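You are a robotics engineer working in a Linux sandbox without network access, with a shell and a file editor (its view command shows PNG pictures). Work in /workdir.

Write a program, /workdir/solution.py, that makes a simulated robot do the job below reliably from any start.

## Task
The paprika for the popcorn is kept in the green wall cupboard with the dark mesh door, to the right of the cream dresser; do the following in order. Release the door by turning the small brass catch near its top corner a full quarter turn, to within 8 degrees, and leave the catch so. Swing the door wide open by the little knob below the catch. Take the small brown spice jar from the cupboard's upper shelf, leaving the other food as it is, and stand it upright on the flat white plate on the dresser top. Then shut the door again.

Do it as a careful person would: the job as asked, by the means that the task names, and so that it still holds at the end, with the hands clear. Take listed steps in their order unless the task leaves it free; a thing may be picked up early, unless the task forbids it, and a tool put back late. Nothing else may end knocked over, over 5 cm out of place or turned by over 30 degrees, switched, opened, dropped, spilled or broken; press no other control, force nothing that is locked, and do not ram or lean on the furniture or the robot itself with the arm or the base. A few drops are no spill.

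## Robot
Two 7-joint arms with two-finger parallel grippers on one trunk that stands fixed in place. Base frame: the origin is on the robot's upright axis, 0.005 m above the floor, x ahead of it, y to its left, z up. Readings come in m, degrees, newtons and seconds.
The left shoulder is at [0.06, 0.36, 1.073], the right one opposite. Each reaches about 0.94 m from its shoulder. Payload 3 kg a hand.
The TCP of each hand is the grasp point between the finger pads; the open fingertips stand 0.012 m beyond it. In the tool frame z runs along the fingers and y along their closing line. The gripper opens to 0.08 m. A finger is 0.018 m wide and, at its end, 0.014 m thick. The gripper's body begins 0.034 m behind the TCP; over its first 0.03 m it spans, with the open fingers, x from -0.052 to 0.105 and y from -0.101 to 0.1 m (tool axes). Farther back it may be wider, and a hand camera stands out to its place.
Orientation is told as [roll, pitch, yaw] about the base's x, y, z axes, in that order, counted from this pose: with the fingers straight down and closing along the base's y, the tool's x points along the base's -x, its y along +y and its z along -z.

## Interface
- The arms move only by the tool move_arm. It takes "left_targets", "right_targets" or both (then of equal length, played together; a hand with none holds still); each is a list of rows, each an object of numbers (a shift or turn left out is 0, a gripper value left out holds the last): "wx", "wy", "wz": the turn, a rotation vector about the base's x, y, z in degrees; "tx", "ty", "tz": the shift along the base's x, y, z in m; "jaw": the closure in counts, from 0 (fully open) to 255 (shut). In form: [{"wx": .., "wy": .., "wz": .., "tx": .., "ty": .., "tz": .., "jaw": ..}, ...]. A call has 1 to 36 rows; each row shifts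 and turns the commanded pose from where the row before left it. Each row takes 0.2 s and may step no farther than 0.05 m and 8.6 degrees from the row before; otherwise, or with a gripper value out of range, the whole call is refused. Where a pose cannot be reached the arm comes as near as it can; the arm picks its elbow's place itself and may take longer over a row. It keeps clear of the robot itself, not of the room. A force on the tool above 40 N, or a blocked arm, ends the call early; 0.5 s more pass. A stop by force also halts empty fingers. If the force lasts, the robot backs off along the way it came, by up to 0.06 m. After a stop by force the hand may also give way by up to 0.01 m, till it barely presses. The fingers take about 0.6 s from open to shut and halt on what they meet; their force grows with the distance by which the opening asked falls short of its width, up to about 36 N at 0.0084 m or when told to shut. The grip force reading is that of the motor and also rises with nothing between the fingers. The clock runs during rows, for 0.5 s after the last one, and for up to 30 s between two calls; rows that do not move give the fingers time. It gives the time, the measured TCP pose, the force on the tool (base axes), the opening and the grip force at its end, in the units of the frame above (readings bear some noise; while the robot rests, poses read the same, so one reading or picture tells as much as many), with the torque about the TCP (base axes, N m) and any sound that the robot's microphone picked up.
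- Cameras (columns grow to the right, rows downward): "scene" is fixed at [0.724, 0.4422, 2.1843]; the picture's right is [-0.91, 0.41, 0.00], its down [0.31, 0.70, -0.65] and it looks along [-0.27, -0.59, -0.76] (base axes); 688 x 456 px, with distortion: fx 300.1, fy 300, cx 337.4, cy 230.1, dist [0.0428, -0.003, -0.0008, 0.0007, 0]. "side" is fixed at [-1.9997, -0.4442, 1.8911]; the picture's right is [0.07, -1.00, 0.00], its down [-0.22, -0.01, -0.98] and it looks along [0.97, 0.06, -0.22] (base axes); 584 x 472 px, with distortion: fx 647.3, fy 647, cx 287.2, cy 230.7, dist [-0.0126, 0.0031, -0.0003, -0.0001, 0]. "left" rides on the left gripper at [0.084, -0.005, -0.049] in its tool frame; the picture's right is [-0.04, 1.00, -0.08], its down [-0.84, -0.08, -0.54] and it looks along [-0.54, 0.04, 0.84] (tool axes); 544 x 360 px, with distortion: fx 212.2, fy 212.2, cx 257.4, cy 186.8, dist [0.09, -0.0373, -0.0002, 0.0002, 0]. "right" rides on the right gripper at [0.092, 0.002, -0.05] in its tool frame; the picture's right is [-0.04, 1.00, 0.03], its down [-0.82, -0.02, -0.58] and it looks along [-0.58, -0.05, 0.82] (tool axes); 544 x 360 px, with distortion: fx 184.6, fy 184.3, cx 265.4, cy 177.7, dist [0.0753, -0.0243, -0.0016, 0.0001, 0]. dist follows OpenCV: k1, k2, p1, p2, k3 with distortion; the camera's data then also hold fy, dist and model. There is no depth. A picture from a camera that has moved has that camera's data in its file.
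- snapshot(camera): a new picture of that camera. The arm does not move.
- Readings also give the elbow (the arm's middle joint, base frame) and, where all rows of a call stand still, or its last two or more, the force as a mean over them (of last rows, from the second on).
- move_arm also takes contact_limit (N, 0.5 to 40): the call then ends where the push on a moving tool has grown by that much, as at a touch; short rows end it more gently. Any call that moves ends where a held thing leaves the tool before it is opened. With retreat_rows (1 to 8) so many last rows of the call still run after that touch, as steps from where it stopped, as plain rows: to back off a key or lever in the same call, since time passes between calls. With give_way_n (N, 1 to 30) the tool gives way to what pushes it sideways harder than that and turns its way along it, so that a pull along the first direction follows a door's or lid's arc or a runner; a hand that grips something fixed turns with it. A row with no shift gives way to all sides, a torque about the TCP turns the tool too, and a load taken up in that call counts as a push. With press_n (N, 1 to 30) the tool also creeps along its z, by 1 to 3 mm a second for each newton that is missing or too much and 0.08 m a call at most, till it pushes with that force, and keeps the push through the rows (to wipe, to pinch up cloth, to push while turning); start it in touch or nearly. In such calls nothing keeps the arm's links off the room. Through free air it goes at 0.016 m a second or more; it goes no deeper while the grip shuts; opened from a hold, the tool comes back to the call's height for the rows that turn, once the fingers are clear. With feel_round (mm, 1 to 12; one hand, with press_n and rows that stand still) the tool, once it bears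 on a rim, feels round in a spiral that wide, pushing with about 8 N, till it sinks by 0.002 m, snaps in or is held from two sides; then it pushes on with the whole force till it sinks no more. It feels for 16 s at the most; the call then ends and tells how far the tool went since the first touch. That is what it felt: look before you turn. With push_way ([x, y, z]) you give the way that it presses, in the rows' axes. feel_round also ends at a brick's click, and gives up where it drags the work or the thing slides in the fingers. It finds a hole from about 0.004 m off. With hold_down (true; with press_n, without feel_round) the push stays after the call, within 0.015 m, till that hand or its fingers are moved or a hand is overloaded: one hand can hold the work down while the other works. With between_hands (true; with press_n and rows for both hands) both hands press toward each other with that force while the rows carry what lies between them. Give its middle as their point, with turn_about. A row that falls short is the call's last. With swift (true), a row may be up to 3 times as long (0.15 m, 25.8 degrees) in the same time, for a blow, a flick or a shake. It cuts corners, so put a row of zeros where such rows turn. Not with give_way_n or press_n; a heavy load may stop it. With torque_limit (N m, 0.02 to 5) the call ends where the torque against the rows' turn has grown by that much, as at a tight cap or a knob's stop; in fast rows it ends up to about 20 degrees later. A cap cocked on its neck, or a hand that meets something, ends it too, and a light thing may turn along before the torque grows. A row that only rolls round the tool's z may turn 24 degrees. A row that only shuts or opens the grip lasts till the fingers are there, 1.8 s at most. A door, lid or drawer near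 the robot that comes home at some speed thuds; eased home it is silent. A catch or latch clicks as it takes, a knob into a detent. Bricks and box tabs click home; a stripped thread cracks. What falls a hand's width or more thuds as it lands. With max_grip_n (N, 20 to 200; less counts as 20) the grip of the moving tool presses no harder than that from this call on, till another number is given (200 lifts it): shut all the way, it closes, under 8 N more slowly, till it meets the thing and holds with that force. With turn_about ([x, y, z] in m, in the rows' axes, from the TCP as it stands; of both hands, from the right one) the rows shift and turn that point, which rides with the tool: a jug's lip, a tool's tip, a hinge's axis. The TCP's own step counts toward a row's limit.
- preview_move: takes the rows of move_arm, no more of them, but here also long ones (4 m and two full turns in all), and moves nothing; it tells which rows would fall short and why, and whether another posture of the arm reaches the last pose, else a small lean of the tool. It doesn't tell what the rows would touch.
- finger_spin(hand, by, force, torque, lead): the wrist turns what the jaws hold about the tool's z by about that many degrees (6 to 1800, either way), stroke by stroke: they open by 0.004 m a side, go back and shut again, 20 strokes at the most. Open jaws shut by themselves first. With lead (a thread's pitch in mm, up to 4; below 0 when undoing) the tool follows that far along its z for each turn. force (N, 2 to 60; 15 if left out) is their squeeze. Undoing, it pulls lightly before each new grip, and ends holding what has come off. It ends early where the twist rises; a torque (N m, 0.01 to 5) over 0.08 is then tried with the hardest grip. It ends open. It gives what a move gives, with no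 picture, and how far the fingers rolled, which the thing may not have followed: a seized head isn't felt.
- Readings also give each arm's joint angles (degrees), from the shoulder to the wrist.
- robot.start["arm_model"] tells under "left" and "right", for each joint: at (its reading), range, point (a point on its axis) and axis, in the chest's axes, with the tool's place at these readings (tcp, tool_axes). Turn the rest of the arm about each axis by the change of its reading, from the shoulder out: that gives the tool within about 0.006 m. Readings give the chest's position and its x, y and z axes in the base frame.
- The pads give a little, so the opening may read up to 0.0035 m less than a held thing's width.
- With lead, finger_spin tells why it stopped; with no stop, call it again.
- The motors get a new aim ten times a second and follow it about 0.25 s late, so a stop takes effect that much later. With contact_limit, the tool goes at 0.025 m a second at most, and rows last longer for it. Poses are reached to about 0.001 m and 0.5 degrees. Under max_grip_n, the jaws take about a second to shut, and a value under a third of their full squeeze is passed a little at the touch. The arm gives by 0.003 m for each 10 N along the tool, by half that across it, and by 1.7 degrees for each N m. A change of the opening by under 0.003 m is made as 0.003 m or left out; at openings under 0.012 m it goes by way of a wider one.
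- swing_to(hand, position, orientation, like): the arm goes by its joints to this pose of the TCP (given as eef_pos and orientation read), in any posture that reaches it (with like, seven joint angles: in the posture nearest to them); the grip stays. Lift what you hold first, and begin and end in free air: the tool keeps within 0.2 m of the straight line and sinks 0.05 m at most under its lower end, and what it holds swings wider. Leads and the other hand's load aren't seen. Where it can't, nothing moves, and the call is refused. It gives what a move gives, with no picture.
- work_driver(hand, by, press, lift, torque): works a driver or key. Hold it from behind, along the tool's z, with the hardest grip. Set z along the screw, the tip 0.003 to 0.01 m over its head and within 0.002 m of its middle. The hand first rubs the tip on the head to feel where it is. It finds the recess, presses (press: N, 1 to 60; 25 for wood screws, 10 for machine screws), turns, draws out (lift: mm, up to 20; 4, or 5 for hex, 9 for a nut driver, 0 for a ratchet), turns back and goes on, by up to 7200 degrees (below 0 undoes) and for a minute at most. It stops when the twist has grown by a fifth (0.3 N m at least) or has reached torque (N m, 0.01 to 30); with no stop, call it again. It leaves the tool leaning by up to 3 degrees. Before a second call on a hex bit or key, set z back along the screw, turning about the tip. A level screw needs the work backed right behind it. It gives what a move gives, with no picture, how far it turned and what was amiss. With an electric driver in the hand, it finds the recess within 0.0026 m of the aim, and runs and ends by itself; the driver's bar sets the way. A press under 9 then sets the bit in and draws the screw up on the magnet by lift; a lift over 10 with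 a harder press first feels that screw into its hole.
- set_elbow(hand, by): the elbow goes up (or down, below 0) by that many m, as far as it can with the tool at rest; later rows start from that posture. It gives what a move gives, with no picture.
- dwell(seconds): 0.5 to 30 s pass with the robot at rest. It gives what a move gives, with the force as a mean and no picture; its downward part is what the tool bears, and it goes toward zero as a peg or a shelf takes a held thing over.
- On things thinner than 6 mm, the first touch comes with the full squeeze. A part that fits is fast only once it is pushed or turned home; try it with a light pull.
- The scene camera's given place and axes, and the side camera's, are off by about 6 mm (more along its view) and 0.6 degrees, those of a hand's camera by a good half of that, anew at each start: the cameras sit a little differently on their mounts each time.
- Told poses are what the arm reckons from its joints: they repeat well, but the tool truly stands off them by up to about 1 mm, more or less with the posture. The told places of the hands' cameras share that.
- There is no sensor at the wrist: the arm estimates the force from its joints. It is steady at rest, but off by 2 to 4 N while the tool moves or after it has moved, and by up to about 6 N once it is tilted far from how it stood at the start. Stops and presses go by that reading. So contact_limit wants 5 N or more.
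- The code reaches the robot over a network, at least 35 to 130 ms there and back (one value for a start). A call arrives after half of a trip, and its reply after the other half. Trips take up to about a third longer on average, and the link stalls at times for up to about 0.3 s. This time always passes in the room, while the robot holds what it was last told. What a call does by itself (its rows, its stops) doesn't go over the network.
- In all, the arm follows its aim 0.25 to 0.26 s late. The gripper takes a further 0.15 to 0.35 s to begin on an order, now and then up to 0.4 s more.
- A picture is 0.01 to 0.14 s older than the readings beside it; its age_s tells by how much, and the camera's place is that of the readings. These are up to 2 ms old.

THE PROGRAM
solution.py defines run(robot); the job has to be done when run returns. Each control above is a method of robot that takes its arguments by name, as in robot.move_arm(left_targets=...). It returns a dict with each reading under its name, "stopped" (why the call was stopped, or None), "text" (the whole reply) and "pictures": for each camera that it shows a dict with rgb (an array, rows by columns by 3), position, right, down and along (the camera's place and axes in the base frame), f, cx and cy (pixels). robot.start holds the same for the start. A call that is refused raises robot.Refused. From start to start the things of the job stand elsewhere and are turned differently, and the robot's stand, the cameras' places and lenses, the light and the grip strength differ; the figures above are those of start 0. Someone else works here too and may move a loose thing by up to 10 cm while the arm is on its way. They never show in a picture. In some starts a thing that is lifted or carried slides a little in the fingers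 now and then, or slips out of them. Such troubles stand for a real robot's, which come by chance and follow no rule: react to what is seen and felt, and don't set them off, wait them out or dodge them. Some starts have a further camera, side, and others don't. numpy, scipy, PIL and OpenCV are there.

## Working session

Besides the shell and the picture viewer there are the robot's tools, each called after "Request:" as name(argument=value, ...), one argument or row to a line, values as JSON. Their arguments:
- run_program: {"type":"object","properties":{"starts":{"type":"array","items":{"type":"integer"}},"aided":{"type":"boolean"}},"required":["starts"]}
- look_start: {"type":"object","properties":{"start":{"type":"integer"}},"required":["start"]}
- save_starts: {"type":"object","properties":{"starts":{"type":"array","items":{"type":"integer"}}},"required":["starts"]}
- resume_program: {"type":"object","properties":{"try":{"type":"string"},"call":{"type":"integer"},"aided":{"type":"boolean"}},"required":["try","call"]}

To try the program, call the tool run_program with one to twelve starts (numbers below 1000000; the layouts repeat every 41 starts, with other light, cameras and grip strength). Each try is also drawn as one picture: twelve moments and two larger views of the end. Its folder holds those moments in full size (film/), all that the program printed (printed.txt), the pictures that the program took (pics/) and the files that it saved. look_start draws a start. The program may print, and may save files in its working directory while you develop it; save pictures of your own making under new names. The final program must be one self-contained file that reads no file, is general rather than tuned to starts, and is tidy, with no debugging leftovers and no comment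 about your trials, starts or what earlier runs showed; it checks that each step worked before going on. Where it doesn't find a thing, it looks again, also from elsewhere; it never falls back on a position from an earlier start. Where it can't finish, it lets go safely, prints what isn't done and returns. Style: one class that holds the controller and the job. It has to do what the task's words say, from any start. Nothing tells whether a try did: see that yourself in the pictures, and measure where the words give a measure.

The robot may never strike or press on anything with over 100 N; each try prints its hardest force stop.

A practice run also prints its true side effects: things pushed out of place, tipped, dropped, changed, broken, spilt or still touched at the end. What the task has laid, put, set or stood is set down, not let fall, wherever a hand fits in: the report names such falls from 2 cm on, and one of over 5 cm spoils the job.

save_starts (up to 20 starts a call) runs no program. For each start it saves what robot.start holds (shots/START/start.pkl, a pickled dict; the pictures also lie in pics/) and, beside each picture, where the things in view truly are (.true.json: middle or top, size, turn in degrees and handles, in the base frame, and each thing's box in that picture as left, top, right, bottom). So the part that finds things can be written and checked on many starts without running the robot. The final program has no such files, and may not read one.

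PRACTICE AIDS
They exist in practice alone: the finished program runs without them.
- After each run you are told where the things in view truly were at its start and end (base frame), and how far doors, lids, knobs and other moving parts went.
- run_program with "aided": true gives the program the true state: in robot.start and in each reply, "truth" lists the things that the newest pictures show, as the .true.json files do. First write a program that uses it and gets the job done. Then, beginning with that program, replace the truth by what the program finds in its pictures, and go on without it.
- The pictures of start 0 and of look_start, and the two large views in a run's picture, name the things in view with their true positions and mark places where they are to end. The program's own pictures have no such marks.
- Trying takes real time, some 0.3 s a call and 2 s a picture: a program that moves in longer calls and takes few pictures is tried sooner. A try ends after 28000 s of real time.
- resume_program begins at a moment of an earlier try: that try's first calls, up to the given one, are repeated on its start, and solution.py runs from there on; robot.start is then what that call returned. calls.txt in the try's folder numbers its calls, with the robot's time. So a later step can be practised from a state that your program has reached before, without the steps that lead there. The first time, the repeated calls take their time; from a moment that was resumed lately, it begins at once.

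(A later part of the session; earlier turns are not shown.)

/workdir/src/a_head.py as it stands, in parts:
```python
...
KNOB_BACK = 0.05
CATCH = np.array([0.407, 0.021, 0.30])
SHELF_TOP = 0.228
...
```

```bash
cd /workdir && cat src/f_jar.py src/x_dev.py src/x_t6.py src/z_run.py mk.sh pr.sh
```

```text
    # ---------------------------------------------------------------- taking the jar

    def plan_grasp(self, askew, offset, like):
        """The postures with most room that hold the jar, at most so far askew (a sine) and off the middle."""
        radius, height = self.jar[2:]

        def terms(q):
            position, rotation = tool_poses(q)
            position, rotation = self.to_cupboard(position), self.axes.T @ rotation
            ahead = unit(rotation[:, :2, 2])
            to_jar = self.jar[:2] - position[:, :2]
            short, aside = (to_jar * ahead).sum(1), (to_jar * rotation[:, :2, 1]).sum(1)
            steep, roll = -rotation[:, 2, 2], rotation[:, 2, 1]
            level = position[:, 2] - 0.003 * steep - SHELF_TOP
            distances = np.c_[self.distances(q), np.full(len(q), 0.024)]
            cost = crowding(distances) + 0.02 * (steep - 0.4) ** 2 + 0.01 * roll ** 2 + 0.3 * short + 4 * (level - 0.55 * height) ** 2
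            return np.c_[cost, short, 0.005 - short, offset - aside, offset + aside, 0.05 * (askew - roll),
                         0.05 * (askew + roll), level - 0.4 * height, 0.66 * height - level]

        yaw, pitch = self.rng.uniform([-70, -10], [50, 45], (600, 2)).T
        rotations = self.axes @ turn("z", yaw) @ turn("x", pitch) @ axes_of([0, -1, 0], [0, 0, 1])
        middle = self.to_base(np.r_[self.jar[:2], SHELF_TOP + 0.7 * height])
        q = self.postures(middle - 0.01 * rotations[:, :, 2], rotations, 4)[0] if like is None else like[None]
        q = q[np.argsort(-self.clearance(q))]
        grasps = []
        while len(q) and len(grasps) < 10:
            change, cost = least(lambda changes: terms(q[0] + changes), 7, 1.0)
            grasps.append((cost, q[0] + change))
            q = q[np.abs(q - q[0]).max(1) > 0.6]
        grasps.sort(key=lambda grasp: grasp[0] + 0.001 * sweep(grasp[1] - self.joints()))
        return [q for cost, q in grasps if np.isfinite(cost)]

    def way_out(self, q):
        """Postures that draw the hand out of the cupboard, each step into the most room, by rows alone."""
        def from_jar(q):
            points, radii = self.bulk(q)
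            return cylinder_distance(self.to_cupboard(points), self.jar) - radii

        def terms(changes):
            q = way[-1] + changes @ free
            position, rotation = tool_poses(q)
            step = (position - before[0]) @ self.axes
            tilt = ((rotation[:, 2] - upright) ** 2).sum(1)
            distances = np.c_[self.distances(q), np.full(len(q), 0.05)]
            cost = crowding(distances) + 0.25 * (changes ** 2).sum(1) + 4 * (step ** 2).sum(1) + 0.03 * tilt
            rules = [] if self.jar is None else [from_jar(q) - beside]
            return np.column_stack([cost - 0.15 * step[:, 1], step[:, 1] - 0.006, *rules])

        way, upright = [q], tool_poses(q)[1][0, 2]
        beside = None if self.jar is None else np.minimum(from_jar(q), 0.015) - 0.001
        while len(way) < 60:
            before = tool_poses(way[-1])
            if self.to_cupboard(before[0])[0, 1] > 0.05:
                break
            free = np.linalg.svd(jacobian(*arm_frames(way[-1]))[0])[2][:6]
            change, _ = least(terms, 6, 0.08)
            way.append(self.solve(way[-1], *tool_poses(way[-1] + change @ free), 5)[0][0])
        return np.array(way)

    def plan_way_in(self, like=None):
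        """Postures from before the cupboard to the grasp. The hand is set askew only where it must be."""
        best, most = None, 0.0
        for askew, offset, enough in ((0.02, 2e-4, 0.012), (0.1, 0.005, 0.009), (0.3, 0.005, 0.007), (0.5, 0.008, 0)):
            for q in self.plan_grasp(askew, offset, like)[:3]:
                if self.clearance(q)[0] > most + 0.001:
                    way = self.way_out(q)[::-1]
                    if self.clearance(way).min() > most + 0.001:
                        best, most = way, self.clearance(way).min()
                if most > enough:
                    return best
        raise RuntimeError("the arm can't reach the jar without touching the cupboard")

    def thread(self, way, offset=0.0):
        """Creep along a narrow way of postures, setting the elbow right where it strays."""
        for first in range(0, len(way) - 1, 4):
            if abs(self_motion(self.joints())[1][0]) > 0.05 and not self.set_elbow_like(way[first]):
                return False
            positions, rotations = tool_poses(way[first:first + 5])
            if not self.play(zip(positions + offset, rotations), 0.008, 3.0, contact_limit=10):
                return False
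        return True

    def hold(self, foot, axis):
        """Note how the jar sits in the hand, by its foot and axis in the tool frame."""
        radius, height = self.jar_size
        ring = turn("z", np.arange(0, 360, 45))[:, :, 0] * (radius - 0.006)
        rims = np.vstack([ring + [0, 0, 0.007], ring + [0, 0, height - 0.007]])
        core = np.linspace([0, 0, radius, radius], [0, 0, height - radius, radius], 3)
        self.load = np.vstack([np.c_[rims, np.full(len(rims), 0.007)], core])
        self.load[:, :3] = foot + self.load[:, :3] @ axes_of(axis, [0, 1, 0]).T
        self.held = foot, axis

    def let_go(self):
        self.set_gap(0.08)
        self.held, self.load = None, np.zeros((0, 4))

    def holding(self):
        return self.gap() > 1.4 * self.jar_size[0]

    def back_out(self):
        for _ in range(3):
            if self.held is not None and not self.holding():
                self.let_go()
            if self.thread(self.way_out(self.joints())):
                return
        raise RuntimeError("the hand is held up in the cupboard")

    def reach_jar(self):
        """Bring the open fingers round the jar, looking on the way. Tells whether it stayed where it was."""
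        way = self.plan_way_in()
        self.travel(way[:1])
        offset = self.jar_shift()
        if offset is None:
            return False
        if np.linalg.norm(offset) > 0.002:
            way, offset = self.plan_way_in(way[-1]), 0.0
            self.travel(way[:1])
        self.way_in, (positions, _) = way, tool_poses(way)
        near = np.flatnonzero(np.linalg.norm(positions - positions[-1], axis=1) > 0.04)[-1]
        change = self.jar_shift() if self.thread(way[:near + 1], offset) else None
        return change is not None and np.linalg.norm(change) < 0.005 and self.thread(way[near:], offset + change)

    def take_jar(self):
        """One go at the jar. Tells whether the hand is out of the cupboard with it."""
        self.let_go()
        self.survey_shelf()
        if self.reach_jar():
            self.set_gap(0)
            self.jar_size = self.jar[2:]
            if self.holding():
                position, rotation = self.pose()
                foot = (self.to_base(np.r_[self.jar[:2], SHELF_TOP]) - position) @ rotation
                self.hold(foot, rotation[2])
                self.jar = None
                self.lift_jar()
            else:
                self.let_go()
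        self.back_out()
        return self.held is not None

    def lift_jar(self):
        """Raise the jar clear of the shelf, by less where the arm has little room."""
        poses = [(self.aim[0] + up * UP, self.aim[1]) for up in (0, 0.005, 0.01, 0.015)]
        room = self.trace(self.joints()[None], poses, [{"working": True}] * len(poses), -1)[0][:, 0]
        self.play([poses[max(1, np.sum(room > min(0.8 * room[0], 0.012)) - 1)]], contact_limit=12)

    def put_back(self):
        """Stand the jar on the shelf again, by the way that it came."""
        lifted = self.solve(self.way_in, *(lambda p, r: (p + 0.012 * UP, r))(*tool_poses(self.way_in)), 5)[0]
        way = self.way_out(lifted[-1])[::-1]
        self.travel(way[:1])
        if self.thread(way):
            self.lower_jar(self.hinge[2] + SHELF_TOP)
            self.let_go()
        self.back_out()

    # ---------------------------------------------------------------- standing it on the plate

    def over(self, spot, heading, height):
        """The tool's pose that holds the jar upright with its foot so high over a spot."""
        rotation = self.axes @ turn("z", heading) @ axes_of(self.held[1], UP).T
        return spot + height * UP - rotation @ self.held[0], rotation

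    def carry_to(self, spot):
        """Carry the jar, about upright, to over a spot. Gives the hand's heading there."""
        def move(choices):
            poses = [self.over(spot, choices[..., 0], height) for height in (0.09, 0.05, 0.02)]
            return poses, [{"working": True}] * len(poses)

        choices, q, _, room = self.rehearse(move, [-20], [70], 3)
        best = self.best_postures(q, room[:, -1], 0.04)
        return choices[best[self.travel(q[best])], 0]

    def see_held_jar(self):
        """Note how far the jar has slid in the fingers, and how it leans if it has swung far."""
        foot, axis, match = self.fit_held_jar(self.look())
        if match > 0.4 and axis @ self.held[1] < np.cos(np.radians(12)):
            self.hold(foot, axis)
        elif match > 0.4:
            self.hold(self.held[0] + (foot - self.held[0]) @ axis * axis, self.held[1])

    def lower_jar(self, level):
        """Lower the jar slowly until it is borne, about at this level. Tells whether it is."""
        for limit in (5, 6, 8):
            position, rotation = self.pose()
            touched = not self.shift((level - 0.015 - (position + rotation @ self.held[0])[2]) * UP, 0.001,
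                                     contact_limit=limit)
            position, rotation = self.pose()
            if touched and (position + rotation @ self.held[0])[2] < level + 0.01:
                break
        return touched

    def stand_jar(self):
        """Stand the jar on the plate, following the plate if that is moved. Tells whether it stands there."""
        def still_there():
            seen = self.find_plate()
            return self.holding() and seen is not None and np.linalg.norm(seen - plate) < 0.025

        for _ in range(5):
            plate = self.find_plate()
            if not self.holding():
                return False
            if plate is None:
                self.carry_to(self.to_base(np.mean(PLATE_RANGE, 0)[:3] + 0.1 * UP))
                continue
            heading = self.carry_to(plate)
            if not still_there():
                continue
            self.see_held_jar()
            self.play([self.over(plate, heading, 0.05)], 0.015)
            self.play([self.over(plate, heading, 0.03)], 0.01, contact_limit=8)
            if still_there() and self.lower_jar(plate[2]) and still_there():
                self.let_go()
                self.shift(-0.07 * self.aim[1][:, 2] + 0.03 * UP, 0.01)
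                return self.jar_stands_on(plate)
            self.play([self.over(plate, heading, 0.09)], 0.015)
        raise RuntimeError("the plate wasn't found at rest")

    def jar_stands_on(self, plate):
        """Whether the jar is seen upright on the plate, from here or from farther off."""
        x, y, level = self.to_cupboard(plate)
        for _ in range(3):
            if self.spot_jar([self.look()], [x - 0.05, y - 0.05], [x + 0.05, y + 0.05], level) is not None:
                return True
            self.go_to(self.aim[0] - 0.04 * self.aim[1][:, 2], self.aim[1])
        raise RuntimeError("the jar was set down but isn't seen upright on the plate")

    def move_jar(self):
        for _ in range(6):
            if self.take_jar() and self.stand_jar():
                return
        raise RuntimeError("the jar couldn't be taken")

    # ---------------------------------------------------------------- the job

    def shut_door(self):
        if self.held is not None and self.holding():
            self.put_back()
        if self.held is not None and self.holding():
            raise RuntimeError("the hand still holds the jar")
        self.let_go()
        self.food = self.jar = None
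        self.swing_door(0, 0.8)

    def withdraw(self):
        """Take the hand well clear, and see from there that the door is shut and the catch as it was left."""
        for view in self.look_from(*self.to_base(LAST_VIEW)) or self.look_from(*self.to_base(DOOR_VIEW)):
            angle, match = self.catch_angle(view)
            if not self.see_door(view) or (match > 0.6 and angle < 75):
                raise RuntimeError("the door or its catch has moved")

    def attempt(self, name, step):
        try:
            step()
        except (RuntimeError, self.robot.Refused) as trouble:
            print(f"Not done: {name} ({trouble}).")
            return False
        return True

    def run(self):
        opening = [("find the cupboard", self.find_cupboard), ("turn the catch", self.release_door),
                   ("open the door", lambda: self.swing_door(DOOR_WIDE, 5))]
        if all(self.attempt(*step) for step in opening):
            self.attempt("stand the jar on the plate", self.move_jar)
        else:
            print("Not done: the steps after that one.")
        if self.hinge is not None and self.attempt("shut the door", self.shut_door):
            self.attempt("end with the hand clear, the door shut and the catch turned", self.withdraw)

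class Dev(PaprikaJob):
    n=0
    def look(s,camera='right'):
        import sys
        v=super().look(camera);names=[];f=sys._getframe(1)
        while f: names.append(f.f_code.co_name);f=f.f_back
        tags=dict(find_cupboard='V',see_catch='C',stroke_door='A',survey_shelf='S',jar_shift='J',see_held_jar='H',find_plate='P',jar_stands_on='E',withdraw='W')
        tag=next((tags[n] for n in names if n in tags),'X')
        pic={k:x for k,x in v.items() if k not in('log','hand','axes','told')};pic['rgb']=v['rgb'].astype(np.uint8);pic['position']=v['told'][0]
        pickle.dump(dict(pic=pic,cam=camera,s={k:x for k,x in s.reading.items() if k!='pictures'},truth=s.robot.all,state={k:getattr(s,k) for k in('hinge','axes','mount','door','jar','held','jar_size','food')}),open(f'snap{s.n:02d}{tag}.pkl','wb'));s.n+=1
        if tag in'JH' and s.robot.truth: t=s.robot.truth['spice jar'];print('true jar',s.to_cupboard(np.array(t['centre'])),(np.array(t['centre'])-s.pose()[0])@s.pose()[1],t.get('tilt'))
        return v
def logged(name,show):
    f=getattr(PaprikaJob,name)
    def g(s,*a,**k):
        r=f(s,*a,**k);print(name,show(s,r));return r
    setattr(Dev,name,g)
for n_,f_ in dict(spot_door=lambda s,r:r[1].round(2),fit_cupboard=lambda s,r:f'{r:.2f} {s.hinge} {s.mount*1000}',catch_angle=lambda s,r:np.round(r,2),door_angle=lambda s,r:f'{np.round(r,2)} {s.door:.1f}',
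    spot_jar=lambda s,r:np.round(s.dbg,2),fit_jar=lambda s,r:np.r_[r],spot_plate=lambda s,r:f'{s.dbg[1]:.2f} {r}',fit_held_jar=lambda s,r:f'{r[2]:.2f} foot {r[0]-s.held[0]} swing {np.degrees(np.arccos(r[1]@s.held[1])):.0f}',
    plan_way_in=lambda s,r:f'{s.clearance(r).min():.4f} {tool_poses(r[-1])[1][0,2]}',find_way=lambda s,r:r and s.effort(r[0])[-1].round(1)).items(): logged(n_,f_)
def run(robot):
    Dev(Spy(robot)).run();print('cpu',time.process_time());print(' '*2500)


def run(robot):
    PaprikaJob(robot).run()
cat src/a_head.py src/b_pic.py src/c_ctrl.py src/d_route.py src/g_see.py src/e_door.py src/f_jar.py src/x_log.py src/x_dev.py src/$1.py > solution.py
sed 's/ t[0-9.]* / /; s/stops so far.*N //; s/; the commanded pose.*//; s/ *$//' runs/$1/printed.txt | cut -c1-${2:-200}
```

```bash
cd /workdir && cat src/g_see.py
```

```text
    # ---------------------------------------------------------------- looking

    def look(self, camera="right"):
        view = dict(self.robot.snapshot(camera=camera)["pictures"][camera])
        view.setdefault("fy", view["f"])
        view.setdefault("dist", np.zeros(5))
        view["rgb"] = np.asarray(view["rgb"], np.float32)
        view["log"] = np.log(cv2.GaussianBlur(view["rgb"], (0, 0), 0.8) + 4)
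        view["told"] = np.array(view["position"]), np.column_stack([view["right"], view["down"], view["along"]])
        if camera in ("left", "right"):
            view["hand"] = *self.pose(camera), self.reading[camera + "_finger_gap"]
        return self.mounted(view, self.mount if camera == "right" else np.zeros(6))

    @staticmethod
    def mounted(view, mount):
        """The view with its camera shifted and turned on its bracket by so much."""
        position, axes = view["told"]
        return {**view, "position": position + axes @ mount[:3],
                "axes": axes @ Rotation.from_rotvec(mount[3:]).as_matrix()}

    def look_from(self, eye, target, up=(0, 0, 1)):
        """Bring the hand's camera to a place and look at another. Gives a list of one view, or of none."""
        heading = axes_of(target - eye, up) @ turn("z", 90) @ self.camera[1].T
        rotation = axes_of(heading[:, 2], heading[:, 0])
        return [self.look()] if self.go_to(eye - rotation @ self.camera[0], rotation) else []

    def best_of(self, score, low, high, count):
        """The row of numbers between low and high that scores best, and its score."""
        rows = self.rng.uniform(low, high, (count, len(low)))
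        scores = np.concatenate([score(part) for part in np.array_split(rows, count // 1000 + 1)])
        for spread in np.geomspace(0.05, 0.002, 25):
            best = np.argsort(-scores)[:30]
            first, second, third = rows[self.rng.choice(best, (3, 120))]
            jitter = self.rng.normal(0, spread, first.shape) * np.subtract(high, low)
            young = np.clip(first + self.rng.random((120, 1)) * (jitter + second - third), low, high)
            rows, scores = np.vstack([rows[best], young]), np.r_[scores[best], score(young)]
        return rows[scores.argmax()], scores.max()

    # ---------------------------------------------------------------- finding the cupboard

    def spot_door(self, view):
        """Search a view for the shut door: a green frame, lighter than its mesh and than the wall."""
        edges = np.array([*DOOR_EDGES[:3], POST_EDGE, *MESH_EDGES])
        pairs = np.linspace(edges[:, 0], edges[:, 1], 10, axis=1) + np.multiply.outer([0.011, -0.011], edges[:, 2:])

        def score(places):
            points = np.einsum("nij,pekj->pekni", turn("z", places[:, 3]), pairs) + places[:, :3]
            pixels, seen = project(view, points)
            change = np.subtract(*sample(view["log"], pixels))
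            greener, lighter = -change @ RED, change[..., 1]
            step = np.vstack([np.minimum(greener, lighter + 0.3)[:4], lighter[4:]])
            return (np.tanh(step / 0.25) * seen.all(0)).mean((0, 1))

        return self.best_of(score, [-0.05, -1.05, 1.12, -20], [0.6, -0.6, 1.28, 20], 30000)

    def fit_cupboard(self, views):
        """Fit the cupboard's place, and how the camera sits on its bracket, to the shut door's edges.

        Gives the share of the edges' points that agree with the fit.
        """
        def misses(x):
            shifted = [self.mounted(view, x[4:]) for view in views]
            found = [(project(shifted[k], x[:3] + line @ turn("z", x[3]).T)[0] - pixels) * normals * weight[:, None]
                     for k, line, pixels, normals, weight in edges]
            return np.vstack(found).sum(1)

        def residuals(x):
            miss = misses(x)
            return np.r_[miss / (1 + (miss / (0.15 * reach)) ** 2) ** 0.4, x[4:] / MOUNT_PLAY]

        fit = np.r_[self.hinge, np.degrees(np.arctan2(self.axes[1, 0], self.axes[0, 0])), self.mount]
        for reach in (12, 6, 3):
            edges = []
            for k, view in enumerate(self.mounted(view, self.mount) for view in views):
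                eye = self.to_cupboard(view["position"])
                post_shows = np.cross(DOOR_EDGES[3, 0] - eye, POST_EDGE[0] - eye)[2] > 0
                for start, end, inward in (*DOOR_EDGES[:3], POST_EDGE if post_shows else DOOR_EDGES[3]):
                    if (eye - start) @ inward > 0:
                        line = np.linspace(start, end, 40)
                        edges.append((k, line, *find_edge(view, self.to_base(line), self.axes @ inward, reach)))
            fit = optimize.least_squares(residuals, fit, x_scale="jac", max_nfev=12).x
            self.hinge, self.axes, self.mount = fit[:3], turn("z", fit[3]), fit[4:]
        used = np.concatenate([edge[-1] for edge in edges]) > 0.5
        self.dbg=edges,misses(fit)
        return np.sum(used & (np.abs(misses(fit)) < 1)) / max(used.sum(), 100)

    def refit_cupboard(self, view):
        """Add a view of the shut door to the fit. Gives that view with the camera as now fitted."""
        self.door_views.append(view)
        self.fit_cupboard(self.door_views)
        return self.mounted(view, self.mount)

    def find_cupboard(self):
        """Look at the wall to the right until the door is found, and confirmed from nearer by."""
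        position, rotation = self.pose()
        self.play([(np.maximum(position, DRAWN_IN), rotation)])
        for eye, target in WALL_VIEWS:
            self.hinge, self.mount = None, np.zeros(6)
            self.door_views = self.look_from(eye, target)
            place, match = self.spot_door(*self.door_views) if self.door_views else (None, 0)
            if match < 0.7:
                continue
            self.hinge, self.axes = place[:3], turn("z", place[3])
            if self.fit_cupboard(self.door_views) > 0.6:
                self.door_views += self.look_from(*self.to_base(DOOR_VIEW))
                if self.fit_cupboard(self.door_views) > 0.6:
                    return
        raise RuntimeError("the cupboard wasn't found")

    def catch_angle(self, view):
        """The angle at which both sides and the end of the brass bar show best in a view, and how well."""
        angles = np.arange(-10, 101)
        outline = straight_edges(CATCH_EDGES, self.to_base(CATCH), self.axes @ turn("y", angles))
        width = 0.0035 * view["f"] / np.linalg.norm(self.to_base(CATCH) - view["position"])
        sides = soft(steps(view, outline, width).std(2), 0.15).reshape(len(angles), 3, -1).mean(2)
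        match = sides.prod(1) ** (1 / 3)
        return angles[match.argmax()], match.max()

    def door_angle(self, view):
        """The angle at which the door's knob and outline match a view best, and how well."""
        angles = np.arange(-1, 107, 0.2)
        door = self.axes @ turn("z", angles)
        rim = circle(self.hinge + door @ KNOB, 0.013 * door[..., 0], 0.013 * door[..., 2], np.linspace(-3, 3, 20))
        greener = soft(-steps(view, straight_edges(DOOR_EDGES[1:], self.hinge, door), 3) @ RED)
        match = soft(steps(view, rim, 3) @ YELLOW).mean(1) + greener.sum(1) / np.maximum((greener != 0).sum(1), 20)
        return angles[match.argmax()], match.max() / 2

    def see_door(self, view):
        """Check the door's angle in a view, or else from elsewhere. Tells whether it stands as was thought."""
        angle, match = self.door_angle(view)
        if match > 0.4 and abs(angle - self.door) < 3:
            return True
        for eye, target in SWING_VIEWS:
            if match > 0.4:
                break
            for view in self.look_from(*self.to_base([eye, target])):
                angle, match = self.door_angle(view)
        if match <= 0.4:
            raise RuntimeError("the door wasn't found")
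        self.door = max(angle, 0)
        return False

    # ---------------------------------------------------------------- finding the jar, the food and the plate

    def spot_jar(self, views, low, high, level):
        """Search a level patch of the cupboard frame for the upright jar. Gives (x, y, radius) or None."""
        def redness(rows):
            feet = self.to_base(np.c_[rows, np.full(len(rows), level)])
            return np.mean([jar_redness(view, feet, JAR_RADII.mean()) for view in views], 0)

        place, red = self.best_of(redness, low, high, 4000)
        jar, match = self.fit_jar(views, place, level)
        self.dbg=red,match
        return jar if red > 0.2 and match > JAR_MATCH else None

    def fit_jar(self, views, near, level):
        """The (x, y, radius) with which the upright jar's outline matches best near a place, and how well."""
        def match(rows):
            feet = self.to_base(np.c_[rows[:, :2], np.full(len(rows), level)])
            return np.mean([jar_match(view, feet, rows[:, 2]) for view in views], 0)

        return self.best_of(match, [*(near - 0.015), JAR_RADII[0]], [*(near + 0.015), JAR_RADII[1]], 2000)

    def map_food(self, views):
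        """Note the shelf's cells on which a ball as thick as a sausage shows no green in any view."""
        cells = np.dstack([SHELF_GRID, np.full(SHELF_GRID.shape[:2], SHELF_TOP)])
        points = cells + np.array([[0, 0, 0], [0, 0, .02], [-.014, 0, .02], [.014, 0, .02], [0, -.008, .032]])[:, None, None]
        taken, judged = np.abs(cells[..., 0] - 0.208) < 0.172, np.zeros(cells.shape[:2], bool)
        back_wall = self.to_base(np.linspace([0.08, -0.29, 0.33], [0.34, -0.29, 0.37], 40))
        for view in views:
            eye = self.to_cupboard(view["position"])
            rays = eye + np.multiply.outer(np.linspace(0.3, 1.4, 50), points - eye)
            colour, seen = colours({**view, "log": cv2.GaussianBlur(view["log"], (0, 0), 1.0)}, self.to_base(points))
            seen &= cylinder_distance(rays, self.jar).min(0) > 0.004
            taken &= (~seen | (colour @ RED > np.median(colours(view, back_wall)[0] @ RED) + 0.18)).all(0)
            judged |= seen.all(0)
        taken = ndimage.binary_opening(taken & judged, np.ones((3, 2)))
        self.dbg=taken
        self.food = ndimage.distance_transform_edt(~taken) * SHELF_CELL if taken.any() else np.ones(taken.shape)

    def survey_shelf(self):
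        """Find the jar and the other food on the upper shelf, in two views from different places."""
        views = []
        for eye, target in SHELF_VIEWS:
            views += self.look_from(*self.to_base([eye, target]))
            jar = self.spot_jar(views[-2:], *SHELF_RANGE, SHELF_TOP) if len(views) > 1 else None
            if jar is not None:
                self.jar = np.r_[jar, JAR_HEIGHT * jar[2]]
                self.map_food(views[-2:])
                return
        raise RuntimeError("no jar stands on the upper shelf")

    def jar_shift(self):
        """Look at the jar again and note its place. Gives how far that differs, or None if it has gone."""
        jar, match = self.fit_jar([self.look()], self.jar[:2], SHELF_TOP)
        change = np.r_[jar[:2] - self.jar[:2], 0]
        if match < JAR_MATCH or np.abs(change).max() > 0.012:
            return None
        self.jar = np.r_[jar, JAR_HEIGHT * jar[2]]
        return self.axes @ change

    def fit_held_jar(self, view):
        """How the jar has slid and swung between the pads, by its lid. Gives its foot, its axis and the match."""
        def seats(rows):
            axis = Rotation.from_rotvec(rows[:, 2:] @ np.eye(3)[1:], degrees=True).apply(self.held[1])
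            return (ahead + rows[:, :1]) * np.cross(axis, [0, 1, 0]) - rows[:, 1:2] * axis, axis

        def match(rows):
            foot, axis = seats(rows)
            rim, _, outward = jar_outlines(view, position + foot @ rotation.T, axis @ rotation.T, self.jar_size[0])[2]
            (top, *sides), _ = colours(view, rim + np.multiply.outer([-0.3, -0.14, -0.06, 0.02], outward))
            deep, inner, outer = soft(np.linalg.norm(sides - top, axis=-1), 0.4)
            return (outer - np.maximum(deep, inner)).mean(1) - 0.1 * ((rows / [0.006, 1, 60, 30]) ** 2).sum(1)

        position, rotation, _ = view["hand"]
        ahead = self.held[0] @ np.cross(self.held[1], [0, 1, 0])
        best, score = self.best_of(match, [-0.008, 0.02, -30, -18], [0.008, 0.075, 30, 18], 12000)
        foot, axis = seats(best[None])
        return foot[0], axis[0], score

    def spot_plate(self, views):
        """Search views for the plate, a white disc on the wooden top. Gives its floor's middle, or None."""
        def match(rows):
            radii = rows[:, 3:]
            rim, _, outward = circle(self.to_base(rows[:, :3]), radii * [1, 0, 0], radii * [0, 1, 0],
                                     np.linspace(-3.05, 3.05, 36))
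            total = count = 0
            for view in views:
                (middle, inner, outer), seen = colours(view, rim + np.multiply.outer([-0.2, -0.06, 0.04], outward))
                whiter = outer @ YELLOW - np.maximum(inner @ YELLOW, middle @ YELLOW)
                total += (soft(whiter) * seen.all(0)).sum(1)
                count += np.maximum(seen.all(0).sum(1), 24)
            return total / count

        plate, score = self.best_of(match, *PLATE_RANGE, 4000)
        self.dbg=plate,score
        return self.to_base(plate[:3] - [0, 0, PLATE_DEPTH]) if score > 0.42 else None

    def find_plate(self):
        """The middle of the plate's floor, or None: by both hands' cameras, else by each camera alone."""
        views = [self.look("left"), self.look()]
        for choice in (views, views[:1], views[1:]):
            plate = self.spot_plate(choice)
            if plate is not None:
                return plate
        return self.spot_plate([self.look("scene")])
```

```bash
cd /workdir && sed -i 's/^CATCH = np.array(\[0.407, 0.021, 0.30\])/&\nCATCH_DONE = 83/' src/a_head.py && sh mk.sh x_t6 && (python -m pyflakes solution.py 2>&1 | head; python - <<'E'
import ast,builtins
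src=open('solution.py').read();t=ast.parse(src)
defined=set(dir(builtins))
for n in ast.walk(t):
    if isinstance(n,ast.Name) and isinstance(n.ctx,ast.Store): defined.add(n.id)
    if isinstance(n,(ast.FunctionDef,ast.ClassDef)): defined.add(n.name)
    if isinstance(n,ast.arg): defined.add(n.arg)
    if isinstance(n,ast.alias): defined.add((n.asname or n.name).split('.')[0])
    if isinstance(n,ast.ExceptHandler) and n.name: defined.add(n.name)
used={n.id for n in ast.walk(t) if isinstance(n,ast.Name) and isinstance(n.ctx,ast.Load)}
print('undefined',used-defined)
attrs={n.attr for n in ast.walk(t) if isinstance(n,ast.Attribute) and isinstance(n.value,ast.Name) and n.value.id=='self' and isinstance(n.ctx,ast.Load)}
st={n.attr for n in ast.walk(t) if isinstance(n,ast.Attribute) and isinstance(n.ctx,ast.Store)}
print('attrs',attrs-st-defined)
print('unused',[d for d in defined-set(dir(builtins)) if d.isupper() and d not in used])
E
); cat src/x_log.py
```

```text
python3.13: No module named pyflakes
undefined set()
attrs set()
unused ['DOOR_RAIL']


import pickle, time
np.set_printoptions(precision=4, suppress=True, linewidth=220)
class Spy:
    def __init__(s, robot):
        s.r = robot; s.start = robot.start; s.Refused = robot.Refused; s.n = 0; s.truth = {t['name']: t for t in robot.start.get('truth', [])}; s.all = robot.start.get('truth')
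    def __getattr__(s, name):
        def call(**k):
            d = {a: (len(b) if 'targets' in a else np.round(b).tolist() if a == 'like' else b) for a, b in k.items() if a not in ('hand', 'position', 'orientation')}
            try: a = getattr(s.r, name)(**k)
            except s.Refused as e:
                print('  REFUSED', name, d, e); raise
            s.n += 1
            if a.get('truth'): s.truth.update({t['name']: t for t in a['truth']}); s.all = a['truth']
            tr = [s.truth.get(n, {}).get('now') for n in ('meat safe catch', 'meat safe door')] if s.truth else ''
            if 'time_s' in a:
                extra = [l for l in a['text'].split('\n') if not l.startswith(('left', 'right', 'chest', 'time_s'))]
                print(f"  {s.n} {name[:5]} {list(d.values())} t{a['time_s']} p{a['right_eef_pos']} q{np.round(a['right_joint angles']).astype(int).tolist()} F{a['right_wrist_force']} T{a['right_wrist_torque']} g{a['right_finger_gap']}".replace(', ', ',').replace('.0,', ','), tr, *extra)
            elif name != 'snapshot': print('  ', s.n, name, a['text'])
            return a
        return call
```

Request:
run_program(
  starts=[5,8,42],
  aided=true,
)

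```text
start 5: the program ran to its end; ended at 337 s after 137 calls; force stops 0; side effects: none; picture: runs/017_start5/film.png
truly, at the start (base frame, m): meat safe catch middle [0.693, -0.77, 1.491], turned to -0.0 degrees (shut 0.0, open 90.0); meat safe door middle [0.499, -0.804, 1.41], turned to 0.0 degrees (shut 0.0, open 105.0); spice jar middle [0.472, -0.929, 1.46], turned 107.0 degrees; enamel plate middle [0.634, 0.036, 0.861], turned -85.0 degrees; grater crank middle [0.656, 0.488, 0.938], turned to 0.0 degrees (shut 0.0, open 360.0); lard pot middle [0.906, 0.549, 1.428], turned -86.0 degrees; lard pot lid middle [0.906, 0.549, 1.444], turned -86.0 degrees; sunflower oil bottle middle [0.934, 0.426, 1.547], turned -86.0 degrees; sandwich press lid middle [-0.027, -0.822, 0.934], turned to -0.0 degrees (shut 0.0, open 100.0)
truly, at the end (base frame, m): meat safe catch middle [0.708, -0.769, 1.506], turned to 90.0 degrees (shut 0.0, open 90.0); meat safe door middle [0.499, -0.804, 1.41], turned to 0.0 degrees (shut 0.0, open 105.0); spice jar middle [0.631, 0.031, 0.896], turned 167.0 degrees; enamel plate middle [0.634, 0.036, 0.861], turned -85.0 degrees; dry salami middle [0.613, -0.873, 1.44], turned 157.0 degrees; dry salami middle [0.607, -0.961, 1.44], turned 175.0 degrees; ham sandwich middle [0.62, -0.912, 1.224]; grater crank middle [0.656, 0.488, 0.938], turned to 0.0 degrees (shut 0.0, open 360.0); lard pot middle [0.906, 0.549, 1.428], turned -86.0 degrees; lard pot lid middle [0.906, 0.549, 1.444], turned -86.0 degrees; tea ball drawer middle [0.981, -0.602, 1.307], slid to 0.0 (shut 0.0, open 0.122); sunflower oil bottle middle [0.934, 0.426, 1.547], turned -86.0 degrees; dry salami middle [0.602, -1.042, 1.44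], turned 169.0 degrees
truly, parts that move: meat safe catch turns from 0 (shut) to 90 (open) degrees: -0 at the start, -0 to 90 on the way, 90 at the end; meat safe door turns from 0 (shut) to 105 (open) degrees: 0 at the start, 0 to 104.6 on the way, 0 at the end; grater crank turns from 0 (shut) to 360 (open) degrees: 0 at the start, 0 to 0 on the way, 0 at the end; sandwich press lid turns from 0 (shut) to 100 (open) degrees: -0 at the start, -0 to -0 on the way, -0 at the end; napkin ring drawer slides from 0 (shut) to 122 (open) mm: 0 at the start, 0 to 0 on the way, 0 at the end; egg cup drawer slides from 0 (shut) to 122 (open) mm: 0 at the start, 0 to 0 on the way, 0 at the end; tea ball drawer slides from 0 (shut) to 122 (open) mm: 0 at the start, 0 to 0 on the way, 0 at the end; cake candle drawer slides from 0 (shut) to 122 (open) mm: 0 at the start, 0 to 0 on the way, 0 at the end

start 8: the program ran to its end; ended at 342 s after 134 calls; force stops 0; side effects: none; picture: runs/017_start8/film.png
truly, at the start (base frame, m): meat safe catch middle [0.723, -0.709, 1.509], turned to -0.0 degrees (shut 0.0, open 90.0); meat safe door middle [0.529, -0.74, 1.429], turned to 0.0 degrees (shut 0.0, open 105.0); spice jar middle [0.42, -0.846, 1.477], turned 78.0 degrees; enamel plate middle [0.684, 0.118, 0.879], turned -88.0 degrees; sandwich press lid middle [0.002, -0.753, 0.952], turned to -0.0 degrees (shut 0.0, open 100.0); grater crank middle [0.698, 0.55, 0.957], turned to 0.0 degrees (shut 0.0, open 360.0); cheese wheel middle [0.487, -0.939, 1.264], turned -175.0 degrees; left shutter middle [0.043, -0.892, 1.659], turned to 159.1 degrees (shut 0.0, open 170.0)
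truly, at the end (base frame, m): meat safe catch middle [0.738, -0.708, 1.525], turned to 90.0 degrees (shut 0.0, open 90.0); meat safe door middle [0.529, -0.74, 1.429], turned to -0.0 degrees (shut 0.0, open 105.0); spice jar middle [0.69, 0.121, 0.913], turned -148.0 degrees; enamel plate middle [0.684, 0.118, 0.879], turned -88.0 degrees; dry salami middle [0.599, -0.804, 1.458], turned -147.0 degrees; dry salami middle [0.57, -0.911, 1.458], turned -143.0 degrees; ham sandwich middle [0.649, -0.85, 1.242]; grater crank middle [0.698, 0.55, 0.957], turned to 0.0 degrees (shut 0.0, open 360.0); tea ball drawer middle [1.012, -0.543, 1.325], slid to 0.0 (shut 0.0, open 0.122); dry salami middle [0.621, -0.971, 1.458], turned -159.0 degrees; napkin ring drawer middle [1.006, -0.431, 1.325], slid to 0.0 (shut 0.0, open 0.122)
truly, parts that move: meat safe catch turns from 0 (shut) to 90 (open) degrees: -0 at the start, -0 to 90 on the way, 90 at the end; meat safe door turns from 0 (shut) to 105 (open) degrees: 0 at the start, 0 to 104.3 on the way, -0 at the end; sandwich press lid turns from 0 (shut) to 100 (open) degrees: -0 at the start, -0 to -0 on the way, -0 at the end; grater crank turns from 0 (shut) to 360 (open) degrees: 0 at the start, 0 to 0 on the way, 0 at the end; left shutter turns from 0 (shut) to 170 (open) degrees: 159.1 at the start, 159.1 to 159.1 on the way, 159.1 at the end; popcorn maker switch turns from -30 (shut) to 30 (open) degrees: -30 at the start, -30 to -30 on the way, -30 at the end; dial scale pan slides from 0 (shut) to 30 (open) mm: 0 at the start, 0 to 0 on the way, 0 at the end; tea ball drawer slides from 0 (shut) to 122 (open) mm: 0 at the start, 0 to 0 on the way, 0 at the end

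start 42: the program ran to its end; ended at 371 s after 133 calls; force stops 0; side effects: none; picture: runs/017_start42/film.png
truly, at the start (base frame, m): meat safe catch middle [0.75, -0.761, 1.508], turned to -0.0 degrees (shut 0.0, open 90.0); meat safe door middle [0.557, -0.798, 1.428], turned to 0.0 degrees (shut 0.0, open 105.0); spice jar middle [0.446, -0.844, 1.477], turned -140.0 degrees; enamel plate middle [0.698, 0.116, 0.878], turned 5.0 degrees; cheese wheel middle [0.498, -0.979, 1.261], turned 171.0 degrees; grater crank middle [0.685, 0.497, 0.956], turned to 0.0 degrees (shut 0.0, open 360.0); sandwich press lid middle [0.032, -0.828, 0.951], turned to -0.0 degrees (shut 0.0, open 100.0); left shutter middle [0.089, -0.99, 1.658], turned to 166.0 degrees (shut 0.0, open 170.0); sandwich press plug middle [-0.022, -1.129, 1.148], turned -175.0 degrees
truly, at the end (base frame, m): meat safe catch middle [0.766, -0.759, 1.523], turned to 90.0 degrees (shut 0.0, open 90.0); meat safe door middle [0.557, -0.798, 1.428], turned to -0.0 degrees (shut 0.0, open 105.0); spice jar middle [0.699, 0.119, 0.913], turned 2.0 degrees; enamel plate middle [0.698, 0.116, 0.878], turned 5.0 degrees; dry salami middle [0.661, -0.859, 1.456], turned 158.0 degrees; dry salami middle [0.642, -0.954, 1.456], turned -177.0 degrees; ham sandwich middle [0.681, -0.904, 1.241]; grater crank middle [0.685, 0.497, 0.956], turned to 0.0 degrees (shut 0.0, open 360.0); tea ball drawer middle [1.035, -0.586, 1.324], slid to 0.0 (shut 0.0, open 0.122); dry salami middle [0.674, -1.03, 1.456], turned -168.0 degrees
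truly, parts that move: meat safe catch turns from 0 (shut) to 90 (open) degrees: -0 at the start, -0 to 90 on the way, 90 at the end; meat safe door turns from 0 (shut) to 105 (open) degrees: 0 at the start, 0 to 104.3 on the way, -0 at the end; grater crank turns from 0 (shut) to 360 (open) degrees: 0 at the start, 0 to 0 on the way, 0 at the end; sandwich press lid turns from 0 (shut) to 100 (open) degrees: -0 at the start, -0 to -0 on the way, -0 at the end; left shutter turns from 0 (shut) to 170 (open) degrees: 166 at the start, 166 to 166 on the way, 166 at the end; mould drawer slides from 0 (shut) to 122 (open) mm: 0 at the start, 0 to 0 on the way, 0 at the end; popcorn maker switch turns from -30 (shut) to 30 (open) degrees: -30 at the start, -30 to -30 on the way, -30 at the end; tea ball drawer slides from 0 (shut) to 122 (open) mm: 0 at the start, 0 to 0 on the way, 0 at the end
```

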